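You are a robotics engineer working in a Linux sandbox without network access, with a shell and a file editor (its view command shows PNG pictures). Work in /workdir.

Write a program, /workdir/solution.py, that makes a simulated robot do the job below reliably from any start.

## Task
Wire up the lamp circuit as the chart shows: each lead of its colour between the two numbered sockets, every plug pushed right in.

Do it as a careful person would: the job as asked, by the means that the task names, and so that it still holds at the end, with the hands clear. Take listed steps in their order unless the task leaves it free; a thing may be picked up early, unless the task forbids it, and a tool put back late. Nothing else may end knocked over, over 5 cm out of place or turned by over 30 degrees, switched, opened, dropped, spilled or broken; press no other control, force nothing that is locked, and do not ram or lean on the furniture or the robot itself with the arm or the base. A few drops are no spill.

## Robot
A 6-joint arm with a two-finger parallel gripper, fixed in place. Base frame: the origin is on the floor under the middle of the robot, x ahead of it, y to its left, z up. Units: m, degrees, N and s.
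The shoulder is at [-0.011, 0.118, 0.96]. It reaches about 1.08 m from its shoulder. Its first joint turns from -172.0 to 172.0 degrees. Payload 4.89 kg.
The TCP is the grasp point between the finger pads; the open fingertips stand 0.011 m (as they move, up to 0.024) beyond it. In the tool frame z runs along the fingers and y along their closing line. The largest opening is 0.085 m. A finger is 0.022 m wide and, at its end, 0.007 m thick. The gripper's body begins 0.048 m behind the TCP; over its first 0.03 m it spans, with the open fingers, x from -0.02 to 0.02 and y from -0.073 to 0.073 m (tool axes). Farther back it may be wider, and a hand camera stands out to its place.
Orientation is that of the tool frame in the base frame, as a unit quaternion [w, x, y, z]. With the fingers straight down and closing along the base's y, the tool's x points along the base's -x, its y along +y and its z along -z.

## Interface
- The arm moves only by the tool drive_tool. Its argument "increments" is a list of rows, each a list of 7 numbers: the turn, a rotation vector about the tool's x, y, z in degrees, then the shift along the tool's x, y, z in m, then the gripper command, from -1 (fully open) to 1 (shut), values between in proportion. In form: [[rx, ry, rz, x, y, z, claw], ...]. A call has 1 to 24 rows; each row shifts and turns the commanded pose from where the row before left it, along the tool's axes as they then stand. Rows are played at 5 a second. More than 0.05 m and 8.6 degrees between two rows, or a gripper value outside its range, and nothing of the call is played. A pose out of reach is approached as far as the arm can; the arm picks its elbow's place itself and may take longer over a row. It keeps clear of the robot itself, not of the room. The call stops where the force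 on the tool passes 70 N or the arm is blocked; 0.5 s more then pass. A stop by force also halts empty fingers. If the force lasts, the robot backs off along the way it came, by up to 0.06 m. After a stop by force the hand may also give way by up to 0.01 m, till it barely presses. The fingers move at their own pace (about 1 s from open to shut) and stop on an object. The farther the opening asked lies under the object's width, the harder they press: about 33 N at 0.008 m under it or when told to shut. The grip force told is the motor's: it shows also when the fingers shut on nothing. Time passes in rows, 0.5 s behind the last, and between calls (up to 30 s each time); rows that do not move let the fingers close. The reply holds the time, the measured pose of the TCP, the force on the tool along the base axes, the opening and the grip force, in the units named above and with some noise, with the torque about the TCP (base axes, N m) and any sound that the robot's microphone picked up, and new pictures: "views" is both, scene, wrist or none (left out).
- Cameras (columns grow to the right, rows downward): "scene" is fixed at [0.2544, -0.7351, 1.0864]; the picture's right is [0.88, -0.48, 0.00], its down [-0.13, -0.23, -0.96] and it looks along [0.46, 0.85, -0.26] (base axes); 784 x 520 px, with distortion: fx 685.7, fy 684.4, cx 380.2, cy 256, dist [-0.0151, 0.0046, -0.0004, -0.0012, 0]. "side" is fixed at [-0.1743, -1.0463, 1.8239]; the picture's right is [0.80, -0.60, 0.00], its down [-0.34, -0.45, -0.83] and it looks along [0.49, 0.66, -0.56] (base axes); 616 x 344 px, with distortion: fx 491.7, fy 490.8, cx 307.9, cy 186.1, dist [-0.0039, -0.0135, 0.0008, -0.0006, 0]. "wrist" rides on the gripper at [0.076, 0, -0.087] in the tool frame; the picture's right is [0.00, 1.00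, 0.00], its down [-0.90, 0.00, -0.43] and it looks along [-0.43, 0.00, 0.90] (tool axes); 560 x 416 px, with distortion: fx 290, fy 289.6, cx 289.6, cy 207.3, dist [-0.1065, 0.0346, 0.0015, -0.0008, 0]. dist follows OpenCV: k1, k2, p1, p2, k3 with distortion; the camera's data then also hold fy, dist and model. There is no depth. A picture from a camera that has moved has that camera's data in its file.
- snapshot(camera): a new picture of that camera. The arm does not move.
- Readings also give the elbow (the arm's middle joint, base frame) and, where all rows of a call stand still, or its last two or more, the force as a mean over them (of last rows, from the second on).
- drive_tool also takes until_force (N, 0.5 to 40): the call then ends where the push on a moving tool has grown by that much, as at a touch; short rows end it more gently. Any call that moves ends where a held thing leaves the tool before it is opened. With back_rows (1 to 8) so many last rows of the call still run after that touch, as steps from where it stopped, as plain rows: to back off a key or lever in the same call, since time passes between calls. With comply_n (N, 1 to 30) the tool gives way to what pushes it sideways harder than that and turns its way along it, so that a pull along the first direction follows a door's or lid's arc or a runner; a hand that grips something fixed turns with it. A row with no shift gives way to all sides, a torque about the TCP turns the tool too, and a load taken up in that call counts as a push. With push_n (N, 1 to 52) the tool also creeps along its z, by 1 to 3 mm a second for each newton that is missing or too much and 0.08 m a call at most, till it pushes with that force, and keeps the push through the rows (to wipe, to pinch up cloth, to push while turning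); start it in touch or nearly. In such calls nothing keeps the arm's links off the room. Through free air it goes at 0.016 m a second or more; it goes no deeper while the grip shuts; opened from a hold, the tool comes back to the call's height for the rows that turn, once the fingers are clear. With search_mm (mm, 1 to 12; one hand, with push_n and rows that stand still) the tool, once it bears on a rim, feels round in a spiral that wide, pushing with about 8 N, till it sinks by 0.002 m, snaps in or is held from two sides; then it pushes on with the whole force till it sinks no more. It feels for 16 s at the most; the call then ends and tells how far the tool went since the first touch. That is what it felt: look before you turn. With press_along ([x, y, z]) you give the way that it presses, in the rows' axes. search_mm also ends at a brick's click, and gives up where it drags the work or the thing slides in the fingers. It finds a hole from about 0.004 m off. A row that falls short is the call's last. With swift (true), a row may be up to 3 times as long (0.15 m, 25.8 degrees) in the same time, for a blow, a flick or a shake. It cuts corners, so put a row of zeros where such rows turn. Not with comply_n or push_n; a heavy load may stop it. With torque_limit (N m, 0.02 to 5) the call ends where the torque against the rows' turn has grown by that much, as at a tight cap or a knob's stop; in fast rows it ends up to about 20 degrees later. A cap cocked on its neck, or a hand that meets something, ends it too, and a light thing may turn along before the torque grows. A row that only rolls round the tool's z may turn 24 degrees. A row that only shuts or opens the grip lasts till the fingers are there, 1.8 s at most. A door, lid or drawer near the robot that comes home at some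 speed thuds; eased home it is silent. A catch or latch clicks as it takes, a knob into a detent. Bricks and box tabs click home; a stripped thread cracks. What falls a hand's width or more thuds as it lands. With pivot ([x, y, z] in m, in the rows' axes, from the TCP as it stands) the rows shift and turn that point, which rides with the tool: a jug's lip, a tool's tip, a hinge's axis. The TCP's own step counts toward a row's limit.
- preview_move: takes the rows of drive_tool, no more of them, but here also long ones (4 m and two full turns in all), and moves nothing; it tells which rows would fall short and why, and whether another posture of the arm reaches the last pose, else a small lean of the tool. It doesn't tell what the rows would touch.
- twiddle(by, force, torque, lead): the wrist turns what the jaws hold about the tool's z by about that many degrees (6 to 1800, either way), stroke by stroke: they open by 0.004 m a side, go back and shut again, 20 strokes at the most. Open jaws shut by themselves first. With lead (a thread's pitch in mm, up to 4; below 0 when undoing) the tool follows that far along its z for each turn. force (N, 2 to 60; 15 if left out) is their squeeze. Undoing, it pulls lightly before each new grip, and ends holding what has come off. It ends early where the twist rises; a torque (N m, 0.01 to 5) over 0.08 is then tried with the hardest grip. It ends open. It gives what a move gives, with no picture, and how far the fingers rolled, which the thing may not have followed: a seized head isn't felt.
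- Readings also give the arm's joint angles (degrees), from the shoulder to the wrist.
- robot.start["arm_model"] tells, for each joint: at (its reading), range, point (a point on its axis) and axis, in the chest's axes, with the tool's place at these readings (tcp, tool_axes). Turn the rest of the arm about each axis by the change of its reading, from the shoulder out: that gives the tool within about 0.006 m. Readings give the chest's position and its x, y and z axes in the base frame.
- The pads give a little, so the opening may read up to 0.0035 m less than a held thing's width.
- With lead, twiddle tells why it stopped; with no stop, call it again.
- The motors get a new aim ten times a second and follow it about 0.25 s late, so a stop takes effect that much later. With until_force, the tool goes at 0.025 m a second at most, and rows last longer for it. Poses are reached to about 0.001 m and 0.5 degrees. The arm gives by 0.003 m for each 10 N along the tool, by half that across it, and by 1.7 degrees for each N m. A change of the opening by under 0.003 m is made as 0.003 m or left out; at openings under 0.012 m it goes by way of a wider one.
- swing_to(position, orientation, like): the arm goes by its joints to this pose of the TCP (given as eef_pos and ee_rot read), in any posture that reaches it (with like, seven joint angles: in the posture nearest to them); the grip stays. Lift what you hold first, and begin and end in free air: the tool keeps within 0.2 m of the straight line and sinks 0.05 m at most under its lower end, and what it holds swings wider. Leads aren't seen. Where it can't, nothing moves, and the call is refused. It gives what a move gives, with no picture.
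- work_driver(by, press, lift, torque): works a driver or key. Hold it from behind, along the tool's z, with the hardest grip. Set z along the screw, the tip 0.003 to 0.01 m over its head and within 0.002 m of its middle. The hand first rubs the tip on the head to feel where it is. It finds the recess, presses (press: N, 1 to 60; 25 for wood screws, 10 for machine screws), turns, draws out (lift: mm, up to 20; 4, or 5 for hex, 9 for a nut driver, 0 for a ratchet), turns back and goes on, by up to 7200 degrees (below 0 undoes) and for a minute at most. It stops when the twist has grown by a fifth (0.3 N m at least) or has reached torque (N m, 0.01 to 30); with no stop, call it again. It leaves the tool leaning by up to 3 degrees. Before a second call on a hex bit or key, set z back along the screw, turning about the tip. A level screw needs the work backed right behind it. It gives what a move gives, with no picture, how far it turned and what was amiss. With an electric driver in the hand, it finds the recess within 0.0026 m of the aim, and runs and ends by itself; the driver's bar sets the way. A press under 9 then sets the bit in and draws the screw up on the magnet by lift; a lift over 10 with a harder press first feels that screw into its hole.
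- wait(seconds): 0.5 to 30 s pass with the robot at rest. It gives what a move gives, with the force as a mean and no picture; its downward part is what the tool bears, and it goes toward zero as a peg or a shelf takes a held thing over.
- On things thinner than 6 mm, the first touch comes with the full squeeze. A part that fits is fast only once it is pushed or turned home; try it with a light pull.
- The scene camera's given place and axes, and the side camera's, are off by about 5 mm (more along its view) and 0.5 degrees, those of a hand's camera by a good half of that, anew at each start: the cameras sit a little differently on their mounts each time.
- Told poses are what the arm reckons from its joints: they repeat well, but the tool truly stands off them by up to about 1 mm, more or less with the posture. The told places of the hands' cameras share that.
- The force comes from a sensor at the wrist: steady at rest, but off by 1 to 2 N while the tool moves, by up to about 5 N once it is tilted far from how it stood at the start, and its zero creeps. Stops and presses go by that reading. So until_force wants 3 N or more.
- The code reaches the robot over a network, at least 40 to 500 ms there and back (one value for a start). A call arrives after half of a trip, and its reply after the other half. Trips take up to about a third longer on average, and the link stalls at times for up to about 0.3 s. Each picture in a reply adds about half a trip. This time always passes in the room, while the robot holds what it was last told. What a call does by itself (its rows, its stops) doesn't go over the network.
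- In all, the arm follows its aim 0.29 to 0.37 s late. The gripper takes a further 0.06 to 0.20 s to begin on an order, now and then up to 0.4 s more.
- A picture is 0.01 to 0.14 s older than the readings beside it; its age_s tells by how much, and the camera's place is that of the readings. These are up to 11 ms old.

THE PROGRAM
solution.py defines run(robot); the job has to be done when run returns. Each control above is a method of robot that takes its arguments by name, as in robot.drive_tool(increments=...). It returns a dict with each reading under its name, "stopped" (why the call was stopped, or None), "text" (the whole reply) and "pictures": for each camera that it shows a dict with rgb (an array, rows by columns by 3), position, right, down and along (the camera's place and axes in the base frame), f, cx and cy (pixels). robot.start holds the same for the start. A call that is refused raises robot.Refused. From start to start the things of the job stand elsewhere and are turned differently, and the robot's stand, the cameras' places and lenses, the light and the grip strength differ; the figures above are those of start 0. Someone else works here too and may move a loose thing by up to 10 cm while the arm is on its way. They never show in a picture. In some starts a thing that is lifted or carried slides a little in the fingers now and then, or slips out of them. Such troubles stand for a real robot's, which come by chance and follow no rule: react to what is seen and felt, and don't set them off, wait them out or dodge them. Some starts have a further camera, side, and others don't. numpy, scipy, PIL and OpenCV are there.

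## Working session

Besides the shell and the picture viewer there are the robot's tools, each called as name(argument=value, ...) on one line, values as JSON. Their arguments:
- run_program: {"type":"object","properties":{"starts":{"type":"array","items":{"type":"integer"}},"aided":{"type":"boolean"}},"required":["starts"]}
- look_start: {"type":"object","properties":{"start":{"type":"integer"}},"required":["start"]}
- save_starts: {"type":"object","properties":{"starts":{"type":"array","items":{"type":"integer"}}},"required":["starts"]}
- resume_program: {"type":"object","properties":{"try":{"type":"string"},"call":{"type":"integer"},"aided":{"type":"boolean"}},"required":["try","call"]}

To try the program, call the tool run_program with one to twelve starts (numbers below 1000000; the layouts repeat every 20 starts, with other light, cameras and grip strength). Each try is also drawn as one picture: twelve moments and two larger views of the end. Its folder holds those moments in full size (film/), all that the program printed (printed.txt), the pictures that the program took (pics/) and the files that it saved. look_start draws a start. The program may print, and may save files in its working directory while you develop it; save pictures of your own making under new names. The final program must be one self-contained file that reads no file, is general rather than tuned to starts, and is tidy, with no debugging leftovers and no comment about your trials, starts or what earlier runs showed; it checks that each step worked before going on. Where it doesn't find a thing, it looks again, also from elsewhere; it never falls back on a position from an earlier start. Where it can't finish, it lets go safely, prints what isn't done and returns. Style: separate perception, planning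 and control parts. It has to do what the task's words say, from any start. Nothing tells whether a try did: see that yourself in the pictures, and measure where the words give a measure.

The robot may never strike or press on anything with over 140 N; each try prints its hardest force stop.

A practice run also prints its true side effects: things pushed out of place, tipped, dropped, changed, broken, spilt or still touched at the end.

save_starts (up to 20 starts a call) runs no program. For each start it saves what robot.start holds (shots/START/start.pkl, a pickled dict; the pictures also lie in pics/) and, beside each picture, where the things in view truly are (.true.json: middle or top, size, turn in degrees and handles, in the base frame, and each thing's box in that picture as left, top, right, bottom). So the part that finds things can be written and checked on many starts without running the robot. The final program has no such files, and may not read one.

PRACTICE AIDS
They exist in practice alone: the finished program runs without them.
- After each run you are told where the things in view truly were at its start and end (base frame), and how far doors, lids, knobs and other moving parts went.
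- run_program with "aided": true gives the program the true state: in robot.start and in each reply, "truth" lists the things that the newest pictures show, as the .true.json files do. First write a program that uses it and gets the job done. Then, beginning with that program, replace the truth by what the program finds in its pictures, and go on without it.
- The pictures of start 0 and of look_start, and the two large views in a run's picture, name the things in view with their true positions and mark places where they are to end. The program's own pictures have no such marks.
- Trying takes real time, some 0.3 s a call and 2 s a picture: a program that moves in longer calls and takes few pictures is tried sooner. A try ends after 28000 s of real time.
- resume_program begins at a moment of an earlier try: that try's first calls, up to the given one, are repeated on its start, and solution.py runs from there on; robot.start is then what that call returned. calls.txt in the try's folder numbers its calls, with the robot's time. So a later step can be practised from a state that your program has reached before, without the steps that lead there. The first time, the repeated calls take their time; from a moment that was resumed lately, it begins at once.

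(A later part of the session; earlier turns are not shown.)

View /workdir/v/a.png

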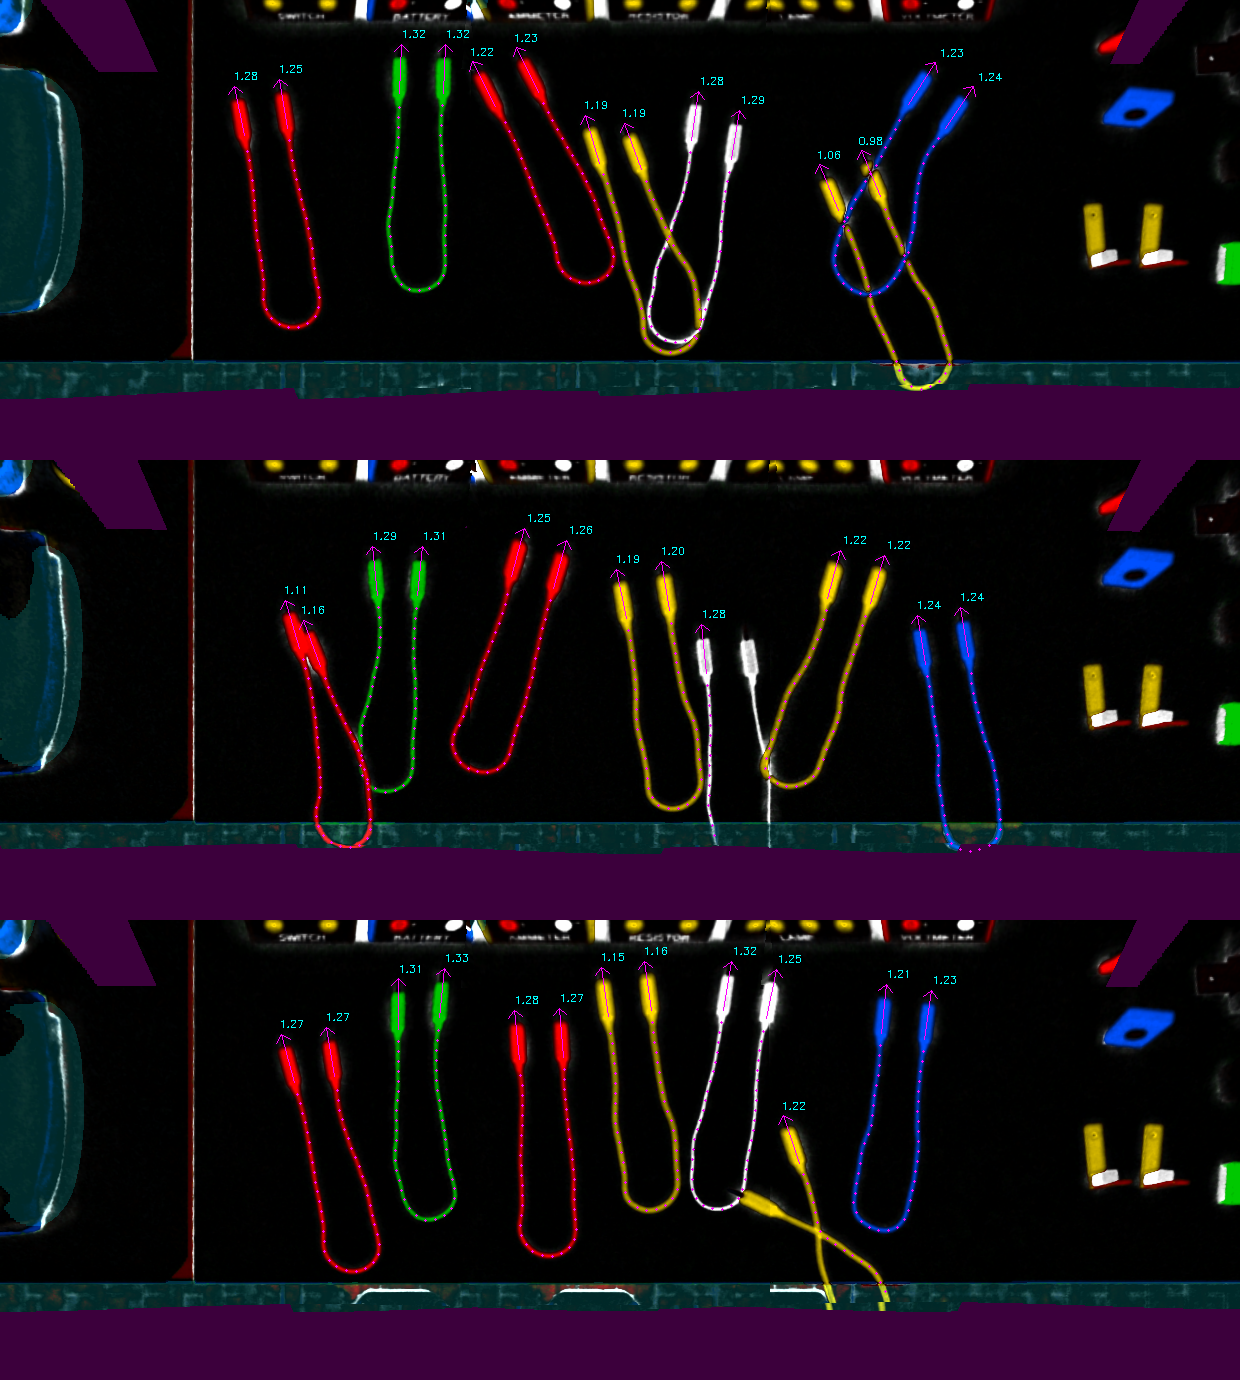

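```bash
cd /workdir && ls -la . src dev runs | head -120 && cat src/10_base.py
```

```text
.:
total 100
drwxr-xr-x  9 agent agent  4096 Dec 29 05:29 .
drwxr-xr-x 22 root  root   4096 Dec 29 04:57 ..
drwxr-xr-x  3 agent agent  4096 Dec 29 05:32 dev
-rw-r--r--  1 agent agent 31271 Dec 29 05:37 main.py
drwxr-xr-x  2 agent agent  4096 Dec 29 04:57 pics
drwxr-xr-x 20 agent agent  4096 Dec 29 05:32 runs
drwxr-xr-x 22 agent agent  4096 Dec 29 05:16 shots
-rw-r--r--  1 agent agent 31271 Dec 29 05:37 solution.py
drwxr-xr-x  2 agent agent  4096 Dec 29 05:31 src
drwxr-xr-x  3 agent agent  4096 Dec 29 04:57 start0
drwxr-xr-x  2 agent agent  4096 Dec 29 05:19 v

dev:
total 48
drwxr-xr-x 3 agent agent 4096 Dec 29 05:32 .
drwxr-xr-x 9 agent agent 4096 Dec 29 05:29 ..
drwxr-xr-x 2 agent agent 4096 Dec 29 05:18 __pycache__
-rwxr-xr-x 1 agent agent  204 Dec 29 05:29 build.sh
-rw-r--r-- 1 agent agent 2944 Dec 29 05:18 lib0.py
-rw-r--r-- 1 agent agent  803 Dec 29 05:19 m1.py
-rw-r--r-- 1 agent agent  843 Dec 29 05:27 m2.py
-rw-r--r-- 1 agent agent  590 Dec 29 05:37 m3.py
-rw-r--r-- 1 agent agent  794 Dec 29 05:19 mont.py
-rw-r--r-- 1 agent agent  791 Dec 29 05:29 t_survey.py
-rw-r--r-- 1 agent agent 1112 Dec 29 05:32 t_tol.py
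-rw-r--r-- 1 agent agent 1752 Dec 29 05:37 u.py

runs:
total 80
drwxr-xr-x 20 agent agent 4096 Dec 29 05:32 .
drwxr-xr-x  9 agent agent 4096 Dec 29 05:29 ..
drwxr-xr-x  4 agent agent 4096 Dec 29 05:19 002_start0
drwxr-xr-x  4 agent agent 4096 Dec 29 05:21 003_start0
drwxr-xr-x  4 agent agent 4096 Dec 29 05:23 004_start0
drwxr-xr-x  4 agent agent 4096 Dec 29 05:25 005_start22
drwxr-xr-x  4 agent agent 4096 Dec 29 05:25 005_start24
drwxr-xr-x  4 agent agent 4096 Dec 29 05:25 005_start30
drwxr-xr-x  4 agent agent 4096 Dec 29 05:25 005_start35
drwxr-xr-x  4 agent agent 4096 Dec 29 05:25 005_start36
drwxr-xr-x  4 agent agent 4096 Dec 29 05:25 005_start37
drwxr-xr-x  4 agent agent 4096 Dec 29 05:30 006_start1
drwxr-xr-x  4 agent agent 4096 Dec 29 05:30 006_start10
drwxr-xr-x  4 agent agent 4096 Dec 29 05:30 006_start14
drwxr-xr-x  4 agent agent 4096 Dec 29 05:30 006_start15
drwxr-xr-x  4 agent agent 4096 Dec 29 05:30 006_start16
drwxr-xr-x  4 agent agent 4096 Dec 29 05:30 006_start2
drwxr-xr-x  4 agent agent 4096 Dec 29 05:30 006_start3
drwxr-xr-x  4 agent agent 4096 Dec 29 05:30 006_start4
drwxr-xr-x  4 agent agent 4096 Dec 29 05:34 007_start0

src:
total 48
drwxr-xr-x 2 agent agent  4096 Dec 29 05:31 .
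drwxr-xr-x 9 agent agent  4096 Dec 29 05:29 ..
-rw-r--r-- 1 agent agent  6073 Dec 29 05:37 10_base.py
-rw-r--r-- 1 agent agent  4766 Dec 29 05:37 20_sockets.py
-rw-r--r-- 1 agent agent 17111 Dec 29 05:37 30_leads.py
-rw-r--r-- 1 agent agent  3321 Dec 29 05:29 60_hand.py
"""Wire up the lamp circuit: seven leads, fourteen plugs, as the chart shows.

Parts: apparatus, geometry, perception, planning, control, job. Units: m, degrees, N.
"""
import itertools
from dataclasses import dataclass, field
from functools import cached_property

import cv2
import numpy as np
from scipy import ndimage
from scipy.optimize import least_squares
from scipy.spatial.transform import Rotation

# ======================================================================== apparatus

COLOURS = ("red", "yellow", "green", "blue", "black")
# Colours as multiples of the bench top's colour, which cancels light and colour cast.
LEAD_RGB = np.array([[1.22, 0.33, 0.36], [1.63, 1.19, 0.40], [0.43, 0.70, 0.46],
                     [0.34, 0.50, 1.03], [0.37, 0.32, 0.38]], np.float32)

# Sockets 1 to 14 on the fronts of the boxes: ring colour and distance from socket 1.
RING_COLOURS = ("yellow", "yellow", "red", "black", "red", "black", "yellow", "yellow",
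                "yellow", "yellow", "yellow", "yellow", "red", "black")
SOCKET_SPACING = np.array([0, 52, 119, 171, 238, 290, 357, 409, 472.5, 505.5, 538.5, 571.5, 635, 687]) / 1000
SOCKET_HEIGHT = 0.026
RING_RADIUS = 0.008

# A plug along its axis, from the middle of its body.
BODY_HALF = 0.017
BODY_RADIUS = 0.006
PIN_TIP = 0.033
PIN_RADIUS = 0.002
SLEEVE_END = -0.029
CABLE_RADIUS = 0.0018
CABLE_LENGTH = 0.38

# The hand.
ARM_REACH = 1.08
FULL_OPENING = 0.085
FINGER_REACH = 0.024
FINGER_HALF_WIDTH = 0.011

# ======================================================================== geometry

UP = np.array([0.0, 0.0, 1.0])


def heading(yaw, pitch=0.0):
    """Unit vector of a direction."""
    yaw, pitch = np.radians([yaw, pitch])
    return np.array([np.cos(yaw) * np.cos(pitch), np.sin(yaw) * np.cos(pitch), np.sin(pitch)])


def bearing(vector):
    return float(np.degrees(np.arctan2(vector[1], vector[0])))


def wrap(angle):
    return (angle + 180.0) % 360.0 - 180.0


def hand_axes(yaw, tilt=0.0):
    """Tool axes with the fingers down, facing along yaw, and raised forward by tilt."""
    turn = Rotation.from_euler("ZY", [yaw, -tilt], degrees=True).as_matrix()
    return turn @ np.diag([-1.0, 1.0, -1.0])


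def sample(image, pixels):
    """Bilinear values of an image at pixels given as (..., 2) columns and rows."""
    pixels = np.asarray(pixels, np.float32)
    flat = pixels.reshape(-1, 2)
    padded = np.resize(flat, (-(-len(flat) // 1024), 1024, 2)) if len(flat) > 1024 else flat[None]
    values = cv2.remap(image, padded, None, cv2.INTER_LINEAR, borderMode=cv2.BORDER_REPLICATE)
    return values.reshape(-1, *image.shape[2:])[:len(flat)].reshape(pixels.shape[:-1] + image.shape[2:])


class View:
    """A picture of the hand camera. mount corrects the told place: a turn and a shift."""

    def __init__(self, picture, mount=np.zeros(6)):
        self.rgb = np.asarray(picture["rgb"], np.float32)
        self.focal = np.array([picture["f"], picture.get("fy", picture["f"])], float)
        self.centre = np.array([picture["cx"], picture["cy"]], float)
        self.dist = np.array(picture.get("dist", np.zeros(5)), float)
        self.told_position = np.array(picture["position"], float)
        u, _, vt = np.linalg.svd(np.array([picture["right"], picture["down"], picture["along"]], float).T)
        self.told_axes = u @ vt
        self.set_mount(mount)

    @cached_property
    def tint(self):
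        """Median colour of the pale green bench top; where too little of it shows, an estimate."""
        pixels = cv2.blur(self.rgb, (5, 5)).reshape(-1, 3)
        r, g, b = pixels.T
        bench = (g > 1.04 * r) & (g > 1.04 * b) & (g < 1.35 * r) & (g < 1.4 * b) & (g > 70)
        if bench.sum() < 3000:
            return max(np.percentile(g, 70), 1.0) * np.array([0.88, 1.0, 0.86])
        return np.median(pixels[bench], axis=0)

    def set_mount(self, mount):
        self.axes = self.told_axes @ Rotation.from_rotvec(mount[:3]).as_matrix()
        self.position = self.told_position + self.told_axes @ mount[3:]

    def project(self, points):
        local = (np.asarray(points, float) - self.position) @ self.axes
        depth = np.maximum(local[..., 2], 1e-3)
        x, y = np.clip(local[..., 0] / depth, -2, 2), np.clip(local[..., 1] / depth, -2, 2)
        k1, k2, p1, p2, k3 = self.dist
        r2 = x * x + y * y
        gain = 1 + r2 * (k1 + r2 * (k2 + r2 * k3))
        bent = np.stack([x * gain + 2 * p1 * x * y + p2 * (r2 + 2 * x * x),
                         y * gain + p1 * (r2 + 2 * y * y) + 2 * p2 * x * y], -1)
        return bent * self.focal + self.centre

    def rays(self, pixels):
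        matrix = np.array([[self.focal[0], 0, self.centre[0]], [0, self.focal[1], self.centre[1]], [0, 0, 1]])
        flat = cv2.undistortPointsIter(np.asarray(pixels, float).reshape(-1, 1, 2), matrix, self.dist,
                                       None, None, (cv2.TERM_CRITERIA_COUNT, 20, 0)).reshape(-1, 2)
        rays = np.c_[flat, np.ones(len(flat))] @ self.axes.T
        return rays / np.linalg.norm(rays, axis=1, keepdims=True)

    def shows(self, pixels, margin=2):
        rows, columns = self.rgb.shape[:2]
        return ((pixels[..., 0] >= margin) & (pixels[..., 0] < columns - margin)
                & (pixels[..., 1] >= margin) & (pixels[..., 1] < rows - margin))


@dataclass
class Row:
    """The row of boxes. Its frame lies on the bench: x into the sockets, y to the left."""
    middle: np.ndarray
    yaw: float
    offsets: np.ndarray = field(default_factory=lambda: SOCKET_SPACING[-1] / 2 - SOCKET_SPACING)

    @property
    def axes(self):
        return np.column_stack([heading(self.yaw), heading(self.yaw + 90), UP])

    @property
    def origin(self):
        return self.middle - SOCKET_HEIGHT * UP

    def to_base(self, points):
        return self.origin + np.asarray(points, float) @ self.axes.T

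    def from_base(self, points):
        return (np.asarray(points, float) - self.origin) @ self.axes

    @property
    def sockets(self):
        return self.middle + np.outer(self.offsets, heading(self.yaw + 90))
```

```bash
cd /workdir && cat src/20_sockets.py src/60_hand.py
```

```text
# ======================================================================== perception: sockets


def ring_maps(view):
    """How much each pixel looks like a small yellow, red or black spot."""
    r, g, b = (view.rgb / view.tint).transpose(2, 0, 1)
    planes = {"yellow": np.minimum(0.75 * r, g) - b, "red": 0.5 * (r - 1.3 * g), "black": -0.5 * r}
    return {name: cv2.GaussianBlur(plane, (0, 0), 1.5) - cv2.GaussianBlur(plane, (0, 0), 4.0)
            for name, plane in planes.items()}


def find_row(view):
    """The row's rough place from one far picture: pairs of yellow spots vote for the pattern."""
    maps = ring_maps(view)
    peaks = (maps["yellow"] == ndimage.maximum_filter(maps["yellow"], 7)) & (maps["yellow"] > 0.025)
    pixels = np.argwhere(peaks)[:, ::-1]
    rays = view.rays(pixels) if len(pixels) else np.zeros((0, 3))
    rays = rays[rays[:, 2] < -0.2]
    floor = rays / -rays[:, 2:]
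    left, right = np.nonzero(floor[:, None, 1] - floor[None, :, 1] > 0.2)
    span = floor[right] - floor[left]
    length = np.linalg.norm(span, axis=1)
    best, best_score = None, 0.55
    for i, j in ((0, 11), (1, 10), (0, 7), (1, 6), (6, 11)):
        drop = (SOCKET_SPACING[j] - SOCKET_SPACING[i]) / length
        keep = (drop > 0.12) & (drop < 0.5) & (np.abs(span[:, 0]) < 0.7 * length)
        if not keep.any():
            continue
        way = span[keep] / length[keep, None]
        first = view.position + floor[left[keep]] * drop[keep, None]
        points = first[:, None] + (SOCKET_SPACING - SOCKET_SPACING[i])[None, :, None] * way[:, None]
        spots = view.project(points)
        hits = np.stack([sample(maps[name], spots[:, k]) for k, name in enumerate(RING_COLOURS)], 1)
        between = sample(maps["yellow"], (spots[:, 1:] + spots[:, :-1]) / 2)
        score = ((np.clip(hits / 0.05, -1, 1) * view.shows(spots)).mean(1)
                 - np.clip(between / 0.05, 0, 1).mean(1))
        score[np.linalg.norm(points.mean(1)[:, :2], axis=1) > ARM_REACH] = 0
        k = int(np.argmax(score))
        if score[k] > best_score:
            best_score = score[k]
            best = Row((points[k, 0] + points[k, -1]) / 2, bearing(way[k]) + 90)
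    return best


def find_ring(view, row, socket, reach):
    """Pixel of a socket's middle, sought within reach of where it is expected, or None."""
    cell = 0.0004
    half, rim = int((0.011 + reach) / cell), int(0.0105 / cell)
    steps = np.arange(-half, half + 1) * cell
    across = row.axes[:, 1]
    pixels = view.project(socket + steps[None, :, None] * across + steps[:, None, None] * UP)
    if not view.shows(pixels).all():
        return None
    patch = sample(np.ascontiguousarray(view.rgb[..., 2]), pixels)
    radius = np.hypot(*np.mgrid[-rim:rim + 1, -rim:rim + 1]) * cell
    template = np.clip((radius - RING_RADIUS) / 0.0015, -1, 1).astype(np.float32)
    mask = ((radius > 0.0045) & (radius < 0.0105)).astype(np.float32)
    match = np.nan_to_num(cv2.matchTemplate(patch, template, cv2.TM_CCOEFF_NORMED, mask=mask), posinf=0)
    i, j = np.unravel_index(np.argmax(match), match.shape)
    if match[i, j] < 0.88 or min(i, j) == 0 or max(i, j) == len(match) - 1:
        return None
    up, left = (k + rim - half + (a - c) / (2 * (a - 2 * b + c))
                for k, (a, b, c) in ((i, match[i - 1:i + 2, j]), (j, match[i, j - 1:j + 2])))
    return view.project(socket + cell * (left * across + up * UP))


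def adjust_row(views, row):
    """Fit the row, each socket and the camera's mount to the rings in near pictures."""
    nominal, mount = row.offsets, np.zeros(6)
    guess = np.r_[mount, row.middle, row.yaw, np.zeros(len(nominal))]
    spread = np.r_[np.full(3, 0.006), np.full(3, 0.003), np.full(3, 0.05), 5.0, np.full(len(nominal), 0.002)]

    def unpack(values):
        for view in views:
            view.set_mount(values[:6])
        return Row(values[6:9], values[9], nominal + values[10:])

    def errors(scaled, seen):
        sockets = unpack(guess + scaled * spread).sockets
        pixels = [view.project(sockets)[k] - pixel for view, k, pixel in seen]
        return np.r_[np.ravel(pixels) / 0.4, scaled]

    scaled = np.zeros(len(guess))
    for reach in (0.012, 0.004):
        seen = [(view, k, find_ring(view, row, socket, reach))
                for view in views for k, socket in enumerate(row.sockets)]
        seen = [entry for entry in seen if entry[2] is not None]
        if len(seen) < 20:
            return None
        fit = least_squares(errors, scaled, args=(seen,), loss="soft_l1", f_scale=2.0)
        scaled = fit.x
        row = unpack(guess + scaled * spread)
    if len({k for _, k, _ in seen}) < len(nominal) or np.median(np.abs(fit.fun)) > 2:
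        return None
    return row, (guess + scaled * spread)[:6]


# ======================================================================== control: the hand


class Hand:
    """Straight moves in the base frame. The robot adds up steps, so the aim is kept here too."""

    def __init__(self, robot):
        self.robot = robot
        self.reply = robot.start
        self.aim, self.aim_axes = self.position, self.axes
        self.opening = FULL_OPENING
        self.mount = np.zeros(6)

    @property
    def position(self):
        return np.array(self.reply["eef_pos"], float)

    @property
    def axes(self):
        w, x, y, z = self.reply["ee_rot"]
        return Rotation.from_quat([x, y, z, w]).as_matrix()

    @property
    def force(self):
        return np.array(self.reply["force"], float)

    @property
    def width(self):
        return self.reply["grip_width"]

    @property
    def view(self):
        return View(self.reply["pictures"]["wrist"], self.mount)

    def _rest(self, count):
        return [[0.0] * 6 + [1 - 2 * self.opening / FULL_OPENING]] * count

    def _rows(self, path, step):
        rows, position, axes = [], self.aim, self.aim_axes
        for goal, goal_axes in path:
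            shift = goal - position
            turn = Rotation.from_matrix(axes.T @ goal_axes).as_rotvec()
            count = int(np.ceil(max(np.linalg.norm(shift) / step, np.degrees(np.linalg.norm(turn)) / 8, 1)))
            for k in range(count):
                now = axes @ Rotation.from_rotvec(turn * k / count).as_matrix()
                rows.append([*np.degrees(turn / count), *(shift @ now / count), self._rest(1)[0][6]])
            position, axes = goal, goal_axes
        return [[float(value) for value in row] for row in rows]

    def follow(self, path, step=0.045, guard=None, look=False):
        """Go through the (position, axes) poses. With guard, stop at that force. True on arrival."""
        rows = self._rows(path, step) + self._rest(1 if look else 0)
        for first in range(0, len(rows), 24):
            options = {"until_force": guard} if guard else {}
            if look and first + 24 >= len(rows):
                options["views"] = "wrist"
            self.reply = self.robot.drive_tool(increments=rows[first:first + 24], **options)
            if self.reply["stopped"]:
                break
        goal, goal_axes = path[-1]
        miss = np.linalg.norm(self.position - goal)
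        twist = np.degrees(Rotation.from_matrix(self.axes.T @ goal_axes).magnitude())
        arrived = not self.reply["stopped"] and miss < 0.008 and twist < 3
        self.aim, self.aim_axes = (goal, goal_axes) if arrived else (self.position, self.axes)
        if look and "wrist" not in self.reply.get("pictures", {}):
            self.look()
        return arrived

    def go(self, position, axes=None, **options):
        return self.follow([(np.asarray(position, float), self.aim_axes if axes is None else axes)], **options)

    def shift(self, vector, **options):
        return self.go(self.aim + vector, **options)

    def look(self):
        self.reply = self.robot.drive_tool(increments=self._rest(1), views="wrist")
        return self.view

    def set_opening(self, opening, look=False):
        self.opening = opening
        self.reply = self.robot.drive_tool(increments=self._rest(2), **({"views": "wrist"} if look else {}))
```

```bash
cd /workdir && cat src/30_leads.py
```

```text
# ======================================================================== perception: leads

# What the hand hides of the picture: (largest opening, corners of one half in focal lengths).
HAND_OUTLINES = (
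    (0.030, [(0.0, 0.55), (-0.04, 0.55), (-0.04, 0.04), (-0.25, 0.04), (-0.34, 0.24), (-0.48, 0.26), (-1.1, 0.74)]),
    (0.085, [(0.0, 0.55), (-0.36, 0.55), (-0.30, 0.30), (-0.31, 0.10), (-0.47, 0.10), (-0.62, 0.34),
             (-0.90, 0.36), (-1.1, 0.52)]),
)


def clear_of_hand(view, opening):
    """Mask of the pixels that the hand does not hide."""
    mask = np.ones(view.rgb.shape[:2], np.uint8)
    if opening is not None:
        corners = np.array(next(c for limit, c in HAND_OUTLINES if opening <= limit) + [(-1.1, 1), (0, 1)])
        for side in (1, -1):
            cv2.fillPoly(mask, [np.int32(corners * (side, 1) * view.focal + view.centre)], 0)
    return mask


def coverage(image, ground, shade=0.16):
    """Share of each pixel that each lead colour covers; both inputs in bench colours.

    A pixel is explained as a lead's colour mixed with the ground, in somewhat more or less light.
    """
    noise = 0.035
    change = image - ground
    gg = (ground * ground).sum(-1) + (noise / shade) ** 2
    gc, cc = (ground * change).sum(-1), (change * change).sum(-1)
    costs, shares = [], []
    for colour in LEAD_RGB:
        way = colour - ground
        ww, wg, wc = (way * way).sum(-1) + 1e-4, (way * ground).sum(-1), (way * change).sum(-1)
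        amount = np.clip((wc * gg - wg * gc) / (ww * gg - wg * wg), 0, 1.6)
        light = (gc - amount * wg) / gg
        costs.append(cc + amount * (amount * ww - 2 * wc) - light * light * gg)
        shares.append(np.clip(amount / np.maximum(1 + light, 0.3), 0, 1))
    costs = np.stack(costs, -1)
    least = costs.min(-1, keepdims=True)
    weights = np.exp((least - costs) / (2 * noise ** 2))
    fits = np.clip(2 - np.sqrt(np.maximum(least, 0)) / 0.14, 0, 1)
    return (np.stack(shares, -1) * weights / weights.sum(-1, keepdims=True) * fits).astype(np.float32)


@dataclass
class Grid:
    """Square cells over a level patch, in the row's frame."""
    corner: np.ndarray
    shape: tuple
    cell: float = 0.001
    height: float = BODY_RADIUS

    @classmethod
    def around(cls, point, reach, cell=0.001, height=BODY_RADIUS):
        count = 2 * int(reach / cell)
        return cls(np.asarray(point)[:2] - reach, (count, count), cell, height)

    @property
    def points(self):
        return np.stack(np.mgrid[:self.shape[0], :self.shape[1]], -1) * self.cell + self.corner

    def pixels(self, points):
        return ((np.asarray(points)[..., :2] - self.corner) / self.cell)[..., ::-1]

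    def read(self, image, points):
        return sample(image, self.pixels(points))

    def draw(self, image, points, width, value=1):
        line = np.int32(np.round(self.pixels(points) * 8))
        cv2.polylines(image, [line], False, value, max(1, int(round(width / self.cell))), shift=3)


WHOLE_BENCH = Grid(np.array([-0.44, -0.62]), (460, 1240))


class Sheet:
    """One picture laid flat on a grid, with the coverage of each lead colour."""

    def __init__(self, view, row, grid, opening):
        self.grid, self.eye = grid, row.from_base(view.position)
        cells = np.dstack([grid.points, np.full(grid.shape, grid.height)])
        pixels = view.project(row.to_base(cells)).astype(np.float32)
        clear = cv2.remap(clear_of_hand(view, opening), pixels, None, cv2.INTER_NEAREST)
        self.seen = (clear > 0) & view.shows(pixels, 1)
        flat = cv2.remap(view.rgb, pixels, None, cv2.INTER_LINEAR, borderMode=cv2.BORDER_REPLICATE)
        self.image = (flat / view.tint).astype(np.float32)
        self.ground = self._ground()
        self.cover = coverage(self.image, self.ground) * self.seen[..., None]

    def _ground(self):
        """The picture without the leads: bench where bench lies all round, else the local median."""
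        small, seen = self.image[::2, ::2], self.seen[::2, ::2]
        if seen.any():
            small = small[tuple(ndimage.distance_transform_edt(~seen, return_distances=False, return_indices=True))]
        small = cv2.blur(small, (2, 2))
        median = cv2.medianBlur(np.uint8(np.clip(small * 128, 0, 255)), 25).astype(np.float32) / 128
        level = np.maximum(small.mean(-1), 0.01)
        bench = np.float32((np.abs(small / level[..., None] - 1).max(-1) < 0.07) & (level > 0.72) & seen)
        weight = cv2.GaussianBlur(bench, (0, 0), 6)[..., None]
        near = cv2.GaussianBlur(small * bench[..., None], (0, 0), 6) / np.maximum(weight, 1e-3)
        inside = cv2.morphologyEx(bench, cv2.MORPH_CLOSE, np.ones((25, 25)))[..., None] > 0
        return cv2.resize(np.where(inside & (weight > 0.02), near, median), self.grid.shape[::-1])

    def flatten(self, points):
        """Where points above or below the grid's level show on it."""
        rays = np.asarray(points) - self.eye
        return self.eye[:2] + rays[..., :2] * ((self.grid.height - self.eye[2]) / rays[..., 2:])


class Mosaic:
    """Sheets joined: each spot is taken from the nearest camera that saw it."""

    def __init__(self, sheets, favourite=None):
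        self.sheets, self.grid = sheets, sheets[0].grid
        cells = self.grid.points
        distances = [np.where(s.seen, np.linalg.norm(cells - s.eye[:2], axis=-1) * (0.4 if s is favourite else 1), 9)
                     for s in sheets]
        self.source = np.argmin(distances, axis=0)
        self.seen = np.any([s.seen for s in sheets], axis=0)
        self.cover, ground = sheets[0].cover.copy(), sheets[0].ground.copy()
        for k, sheet in enumerate(sheets[1:], 1):
            own = self.source == k
            self.cover[own], ground[own] = sheet.cover[own], sheet.ground[own]
        self.top = self.seen & (ground[..., 1] > 0.66)

    def sheet_at(self, point):
        column, line = np.clip(self.grid.pixels(point), 0, np.array(self.grid.shape[::-1]) - 1).astype(int)
        return self.sheets[self.source[line, column]]


@dataclass(eq=False)
class Plug:
    """A plug in the row's frame: the middle of its body, the way its pin points, its socket if in one."""
    colour: str
    middle: np.ndarray
    yaw: float
    pitch: float = 0.0
    score: float = 0.0
    socket: int = None

    @classmethod
    def seated(cls, colour, row, socket):
        return cls(colour, np.array([-BODY_HALF, row.offsets[socket], SOCKET_HEIGHT]), 0.0, score=1.3, socket=socket)

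    @property
    def axes(self):
        return Rotation.from_euler("ZY", [self.yaw, -self.pitch], degrees=True).as_matrix()

    def point(self, along):
        return self.middle + np.multiply.outer(along, heading(self.yaw, self.pitch))


def plug_scores(grid, cover, middles, yaws):
    """How well a coverage plane shows a plug, with its sleeve and cable, at each middle and yaw."""
    cos, sin = np.cos(np.radians(yaws))[:, None], np.sin(np.radians(yaws))[:, None]

    def mean(alongs, sides):
        along, side = np.array(list(itertools.product(alongs, sides))).T / 1000
        offsets = np.stack([cos * along - sin * side, sin * along + cos * side], -1)
        return grid.read(cover, middles[:, None, None] + offsets[None]).mean(-1)

    body = mean(range(-15, 16, 5), (-4.5, 0, 4.5))
    sleeve = mean((-21, -24, -27), (-1.5, 1.5))
    cable = mean((-32, -36, -40), (0,))
    front = mean((21, 24, 27), (-3, 0, 3))
    neck = mean((-23, -27), (-6.5, 6.5))
    flanks = mean(range(-14, 15, 7), (-9.5, 9.5))
    return body + 0.3 * sleeve + 0.15 * cable - 0.35 * front - 0.3 * neck - 0.4 * flanks


def find_plugs(mosaic, colour, seated=(), least=0.7):
    """Loose plugs of one colour, best first; each one found is wiped out before the next is sought."""
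    grid = mosaic.grid
    whole = mosaic.cover[..., COLOURS.index(colour)] * mosaic.top
    for plug in seated:
        if plug.colour == colour:
            for sheet in mosaic.sheets:
                wiped = np.ones(grid.shape, np.uint8)
                grid.draw(wiped, sheet.flatten(plug.point([BODY_HALF, -BODY_HALF - 0.004])), 0.017, 0)
                whole *= wiped | (mosaic.source != mosaic.sheets.index(sheet))
    cover = whole.copy()
    middles = grid.points[::2, ::2][cv2.blur(cover, (7, 7))[::2, ::2] > 0.6]
    middles = middles[middles[:, 0] < -0.006]
    if not len(middles):
        return []
    yaws = np.arange(-180, 180, 7.5)
    scores = plug_scores(grid, whole, middles, yaws)
    plugs = []
    while len(plugs) < 8 and scores.max() > least - 0.1:
        k, j = np.unravel_index(np.argmax(scores), scores.shape)
        near = middles[k] + np.mgrid[-2:3, -2:3].reshape(2, -1).T * grid.cell
        turns = yaws[j] + np.arange(-6, 7, 2)
        fine = np.minimum(plug_scores(grid, whole, near, turns), plug_scores(grid, cover, near, turns))
        k, j = np.unravel_index(np.argmax(fine), fine.shape)
        plug = Plug(colour, np.r_[near[k], BODY_RADIUS], float(wrap(turns[j])), score=float(fine.max()))
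        if plug.score > least:
            plugs.append(plug)
        grid.draw(cover, plug.point([-0.013, 0.013]), 0.013, 0)
        close = np.linalg.norm(middles - plug.middle[:2], axis=1)
        scores[close < 0.008] = -1
        again = (close >= 0.008) & (close < 0.045)
        if again.any():
            scores[again] = np.minimum(scores[again], plug_scores(grid, cover, middles[again], yaws))
    return plugs


CABLE_STEP = 0.005


def cable_evidence(mosaic, colour):
    """Per cell: above zero where this colour's cable shows, about zero where it could be hidden."""
    k = COLOURS.index(colour)
    own = mosaic.cover[..., k]
    ridge = own - cv2.morphologyEx(own, cv2.MORPH_OPEN, np.ones((19, 19)))
    evidence = np.clip((ridge - 0.3) / 0.35, -0.8, 0.8) + 0.2 * ridge
    others = cv2.dilate(mosaic.cover.sum(-1) - own, np.ones((3, 3))) > 0.4
    return np.where(others | ~mosaic.top, np.clip(evidence, -0.1, np.where(mosaic.top, 1, 0.5)), evidence).astype(np.float32)


def trace_cable(grid, evidence, start, yaw, ends):
    """Follow a cable by a beam search. Gives the best path, and the best (score, path) to each end.

    start and ends are where sleeves end; each end is a point with the yaw of its plug.
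    """
    turns = np.radians([0, 4, -4, 9, -9, 16, -16, 25, -25, 36, -36])
    spots = start + np.outer([-0.002, 0, 0.002], heading(yaw + 90)[:2])
    ways, scores = np.full(3, np.radians(yaw + 180)), np.zeros(3)
    history, reached = [(spots, np.zeros(3, int))], {}

    def path(index):
        points = []
        for places, parents in history[::-1]:
            points.append(places[index])
            index = parents[index]
        return np.array(points[::-1])

    longest = None
    for count in range(1, int(1.15 * CABLE_LENGTH / CABLE_STEP)):
        parents = np.repeat(np.arange(len(spots)), len(turns))
        turn = np.tile(turns, len(spots))
        ways = ways[parents] + turn
        step = CABLE_STEP * np.c_[np.cos(ways), np.sin(ways)]
        spots = spots[parents] + step
        scores = (scores[parents] + (grid.read(evidence, spots) + grid.read(evidence, spots - step / 2)) / 2
                  - 2.2 * turn ** 2)
        order = np.argsort(-scores)
        keys = np.round(spots[order] / 0.002) @ [1, 2000] + 1e7 * np.round(ways[order] / 0.15)
        keep = order[np.sort(np.unique(keys, return_index=True)[1])[:700]]
        spots, ways, scores = spots[keep], ways[keep], scores[keep]
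        history.append((spots, parents[keep]))
        length = count * CABLE_STEP
        if length <= 0.15:
            longest = (scores[0] / count, path(0))
        for name, (point, end_yaw) in ends.items():
            miss, slant = np.linalg.norm(spots - point, axis=1), 1 - np.cos(ways - np.radians(end_yaw))
            rated = ((scores - 500 * miss - 8 * slant) / count - 3 * max(0, abs(length / CABLE_LENGTH - 1) - 0.06))
            rated[miss > 0.012] = -9
            k = int(np.argmax(rated))
            if rated[k] > reached.get(name, (-1,))[0]:
                reached[name] = (rated[k], path(k))
    return longest, reached


@dataclass(eq=False)
class Lead:
    """The plugs of one lead that were found, and its cable from the first of them on."""
    plugs: tuple
    cable: np.ndarray
    score: float

    def cable_from(self, plug):
        return self.cable if plug is self.plugs[0] else self.cable[::-1]


def find_leads(mosaic, colour, seated, count):
    """Up to count unfinished leads of a colour. seated holds the plugs of those that are half done."""
    plugs = [p for p in seated if p.colour == colour and p.score > 0] + find_plugs(mosaic, colour, seated)
    options, common = [], cable_evidence(mosaic, colour)
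    for plug in plugs:
        sheet, evidence = mosaic.sheet_at(plug.middle), common
        if plug.socket is not None:
            evidence = cable_evidence(Mosaic(mosaic.sheets, sheet), colour)
        ends = {other: (other.point(SLEEVE_END)[:2], other.yaw)
                for other in plugs if other is not plug and other.socket is None}
        (quality, stub), reached = trace_cable(mosaic.grid, evidence, sheet.flatten(plug.point(SLEEVE_END)),
                                               plug.yaw, ends)
        if plug.socket is not None or (quality > 0.2 and plug.score > 0.9):
            options.append(Lead((plug,), stub, 0.25 * quality + 0.2 * plug.score + (plug.socket is not None)))
        options += [Lead((plug, other), cable, 1.5 * score + 0.3 * (plug.score + other.score) + (plug.socket is not None))
                    for other, (score, cable) in reached.items() if score > 0.15]
    best, best_score = [], 0
    for size in range(1, count + 1):
        for choice in itertools.combinations(options, size):
            used = [plug for lead in choice for plug in lead.plugs]
            score = sum(lead.score for lead in choice)
            if len(set(used)) == len(used) and score > best_score:
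                best, best_score = list(choice), score
    return best


def outline_distance(sheet, plug, points):
    """Signed distance from points of a sheet to the plug's body and sleeve as that camera sees them."""
    angles = np.radians(np.arange(22.5, 360, 45))
    rim = np.c_[np.zeros(8), np.cos(angles), np.sin(angles)] / np.cos(angles[0])
    distances = []
    for part in (((BODY_HALF, BODY_RADIUS), (-BODY_HALF, BODY_RADIUS)), ((-BODY_HALF, 0.0038), (SLEEVE_END, 0.0026))):
        corners = sheet.flatten(plug.middle + np.vstack([rim * r + [x, 0, 0] for x, r in part]) @ plug.axes.T)
        hull = corners[cv2.convexHull(np.float32(corners * 1000), returnPoints=False)[:, 0]]
        edges = np.roll(hull, -1, axis=0) - hull
        normals = edges[:, ::-1] * (1, -1) / np.maximum(np.linalg.norm(edges, axis=1, keepdims=True), 1e-9)
        distances.append((points @ normals.T - (hull * normals).sum(1)).max(1))
    return np.minimum(*distances)


def fit_plug(sheets, plug, spread, weights=None, swell=(0.0, 0.0006)):
    """Refine a plug's pose from its outline. Gives the plug, the misfit and the outline's swell.

    spread tells how far off the guess may be: along, sideways, up, yaw, pitch. swell is how much
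    larger than life the outline shows, as (guess, spread).
    """
    k = COLOURS.index(plug.colour)
    scale = np.r_[spread, swell[1]]

    def posed(values):
        shift = values * scale
        return Plug(plug.colour, plug.middle + plug.axes @ shift[:3], plug.yaw + shift[3], plug.pitch + shift[4],
                    plug.score, plug.socket), swell[0] + shift[5]

    def errors(values, bands, soft):
        trial, extra = posed(values)
        parts = [weight * (1 / (1 + np.exp((outline_distance(sheet, trial, points) - extra) / soft)) - shown)
                 for sheet, points, shown, weight in bands]
        return np.r_[np.concatenate(parts) / 0.25, values]

    values = np.zeros(6)
    for width, soft in ((0.006, 0.0012), (0.003, 0.0006), (0.002, 0.0004)):
        trial, bands = posed(values)[0], []
        for n, sheet in enumerate(sheets):
            points = sheet.grid.points.reshape(-1, 2)
            near = np.flatnonzero(np.linalg.norm(points - sheet.flatten(trial.middle), axis=1) < 0.045)
            own = sheet.cover[..., k]
            weight = sheet.seen * np.clip(1 - 2 * (sheet.cover.sum(-1) - own), 0, 1) * (1 if weights is None else weights[n])
            behind = (points[near] - sheet.flatten(trial.point(SLEEVE_END + 0.001))) @ heading(trial.yaw)[:2] < 0
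            near = near[(np.abs(outline_distance(sheet, trial, points[near])) < width) & ~behind]
            blurred = cv2.GaussianBlur(own, (0, 0), max(soft - 0.0004, 1e-4) * 1.7 / sheet.grid.cell)
            bands.append((sheet, points[near], blurred.ravel()[near], weight.ravel()[near]))
        fit = least_squares(errors, values, args=(bands, soft), loss="soft_l1", diff_step=None, x_scale=0.2, max_nfev=15)
        values = fit.x
    used = sum(float((weight ** 2).sum()) for *_, weight in bands)
    misfit = 0.25 * np.sqrt((fit.fun[:-6] ** 2).sum() / used) if used > 60 else 1.0
    fitted, extra = posed(values)
    return fitted, float(misfit), float(extra)
```

```bash
cd /workdir && cat dev/build.sh dev/u.py dev/t_survey.py dev/m3.py dev/mont.py; cat dev/t_tol.py
```

```text
#!/bin/bash
cd /workdir; cat src/*.py > main.py
if [ -n "$1" ]; then cat main.py "$@" > solution.py; else cp main.py solution.py; fi
python3 -c "import ast;ast.parse(open('/workdir/solution.py').read())"
import sys,json,glob,pickle,time; sys.path[:0]=['/workdir','/workdir/dev']
import cv2,numpy as np
import main as M
from mont import mont
np.set_printoptions(precision=4,suppress=True,linewidth=200)
def pic(path):
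    path=path[:-4] if path.endswith('.png') else path
    p=json.load(open(path+'.json')); p['rgb']=cv2.imread(path+'.png')[:,:,::-1].copy(); return p
def wrists(run): return [pic(f) for f in sorted(glob.glob(f'/workdir/runs/{run}/pics/*_wrist.png'))]
import re
def calib(run):
    for l in open(f'/workdir/runs/{run}/printed.txt'):
        if l.startswith('['):
            v=[float(x) for x in re.findall(r'-?\d+\.?\d*(?:e-?\d+)?',l)]
            return M.Row(np.array(v[:3]),v[3]),np.array(v[4:10])
PAL=np.array([[0,0,255],[0,220,255],[0,200,0],[255,80,0],[255,255,255]],float)
def flipv(im): return np.ascontiguousarray(im[::-1,::-1])

def draw(b,plugs=(),paths=(),photo=False,zoom=1):
    g=b.grid
    def P(pt):
        x,y=g.pixels(pt); return (int(round((g.shape[1]-0.5-x)*zoom)),int(round((g.shape[0]-0.5-y)*zoom)))
    if photo:
        im=sum(p.image*(b.source==k)[...,None]*p.seen[...,None] for k,p in enumerate(b.sheets))[...,::-1]*np.array([135,160,138])
    else:
        im=b.cover@PAL+(~b.seen)[...,None]*np.array([60,0,60])+(b.seen&~b.top)[...,None]*np.array([40,40,0])
    im=flipv(np.uint8(np.clip(im,0,255)))
    if zoom!=1: im=cv2.resize(im,None,fx=zoom,fy=zoom,interpolation=cv2.INTER_CUBIC if zoom>1 else cv2.INTER_AREA)
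    for p in plugs:
        cv2.arrowedLine(im,P(p.point(-0.017)),P(p.point(0.033)),(255,0,255),1,tipLength=0.2)
        cv2.putText(im,f'{p.score:.2f}',P(p.point(0.04)),0,0.35,(255,255,0),1)
    for path in paths:
        for q in path[::2]: cv2.circle(im,P(q),1,(255,0,255),-1)
    return im

def run(robot):
    np.set_printoptions(precision=4,suppress=True,linewidth=200)
    hand=Hand(robot)
    hand.go([0.48,0.05,1.05],hand_axes(0,40),look=True)
    row=find_row(hand.view); print('rough',row.middle,round(row.yaw,2))
    views=[]
    for side,yaw,tilt,back,up in ((0.24,-25,35,0.10,0.12),(0.22,30,5,0.08,0.12),(0,0,50,0.11,0.13),(-0.22,-30,5,0.08,0.12),(-0.24,25,35,0.10,0.12)):
        ok=hand.go(row.to_base(np.array([0,side,up])-back*heading(yaw)),hand_axes(row.yaw+yaw,tilt),look=True)
        views.append(hand.view)
        if not ok: print('short',hand.reply['text'][-300:])
    row,hand.mount=adjust_row(views,row); print(row.middle,round(row.yaw,2),hand.mount)
    for side in (-0.3,0,0.3):
        hand.go(row.to_base([-0.21,side,0.31]),hand_axes(row.yaw),look=True)
from u import *
ims=[]
for s in [1,2,3,4,10,14,15,16]:
    run=f'006_start{s}'; row,mount=calib(run); t=time.time()
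    b=M.Mosaic([M.Sheet(M.View(p,mount),row,M.WHOLE_BENCH,0.085) for p in wrists(run)[-3:]]); t1=time.time()
    leads=[l for c,n in zip(M.COLOURS,(2,2,1,1,1)) for l in M.find_leads(b,c,[],n)]
    print(s,round(t1-t,2),round(time.time()-t1,2),[(l.plugs[0].colour[:3],len(l.plugs),round(float(l.score),2),len(l.cable)*5-5) for l in leads])
    ims.append(draw(b,[p for l in leads for p in l.plugs],[l.cable for l in leads]))
mont([ims[0],ims[5],ims[7]],1,'/workdir/v/a.png')
import sys,cv2,numpy as np
def mont(ims,cols,out,scale=1):
    h=max(i.shape[0] for i in ims); w=max(i.shape[1] for i in ims)
    ims=[cv2.copyMakeBorder(i,0,h-i.shape[0],0,w-i.shape[1],cv2.BORDER_CONSTANT) for i in ims]
    while len(ims)%cols: ims.append(np.zeros_like(ims[0]))
    m=np.vstack([np.hstack(ims[i:i+cols]) for i in range(0,len(ims),cols)])
    if scale!=1: m=cv2.resize(m,None,fx=scale,fy=scale,interpolation=cv2.INTER_AREA if scale<1 else cv2.INTER_CUBIC)
    cv2.imwrite(out,m)
if __name__=='__main__':
    ims=[]
    for f in sys.argv[4:]:
        i=cv2.imread(f)
        if 'wrist' in f: i=np.ascontiguousarray(i[::-1,::-1])
        cv2.putText(i,f.split('/')[-1][:-4],(4,14),0,0.5,(255,0,255),1); ims.append(i)
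    mont(ims,int(sys.argv[2]),sys.argv[1],float(sys.argv[3]))

def run(robot):
    np.set_printoptions(precision=1,suppress=True,linewidth=200)
    h=Hand(robot); h.opening=0
    tip=np.array([0.037,0,-0.0203])
    hole=np.array([0.845,0.1304,0.766])
    def pose(d,tilt=0,yaw=0):
        A=hand_axes(yaw,tilt); return hole+np.array(d)*1e-3-A@hand_axes(0).T@tip, A
    def show(n): print(n,'tip',(h.position+h.axes@hand_axes(0).T@tip-hole)*1e3,h.force,h.width,bool(h.reply['stopped']),h.reply.get('heard'))
    for dy,dz,tilt,yaw in [(0,0,0,0),(0,2,0,0),(0,3,0,0),(0,-2,0,0),(0,-3,0,0),(2,0,0,0),(3,0,0,0),(0,0,4,0),(0,0,-4,0),(0,0,8,0)]:
        h.go(*pose([-5,dy,dz],tilt,yaw)); 
        h.go(*pose([9,dy,dz],tilt,yaw),step=0.002,guard=7); show((dy,dz,tilt,yaw))
        h.go(*pose([-5,dy,dz],tilt,yaw),step=0.005)
    h.go(*pose([-5,0,0]),look=True); h.go(*pose([9,0,0]),step=0.002,guard=7); show('in')
    for k in (18,21,24,27,30,34):
        h.go(*pose([k,0,0]),step=0.002,look=k==34); show(k)
        if h.force[0]<-55: break
    h.go(*pose([16,0,0]),look=True); show('back')
    for k in (14,12,10,8,6):
        h.go(*pose([k,0,0]),step=0.002); show(k)
    h.look()
```

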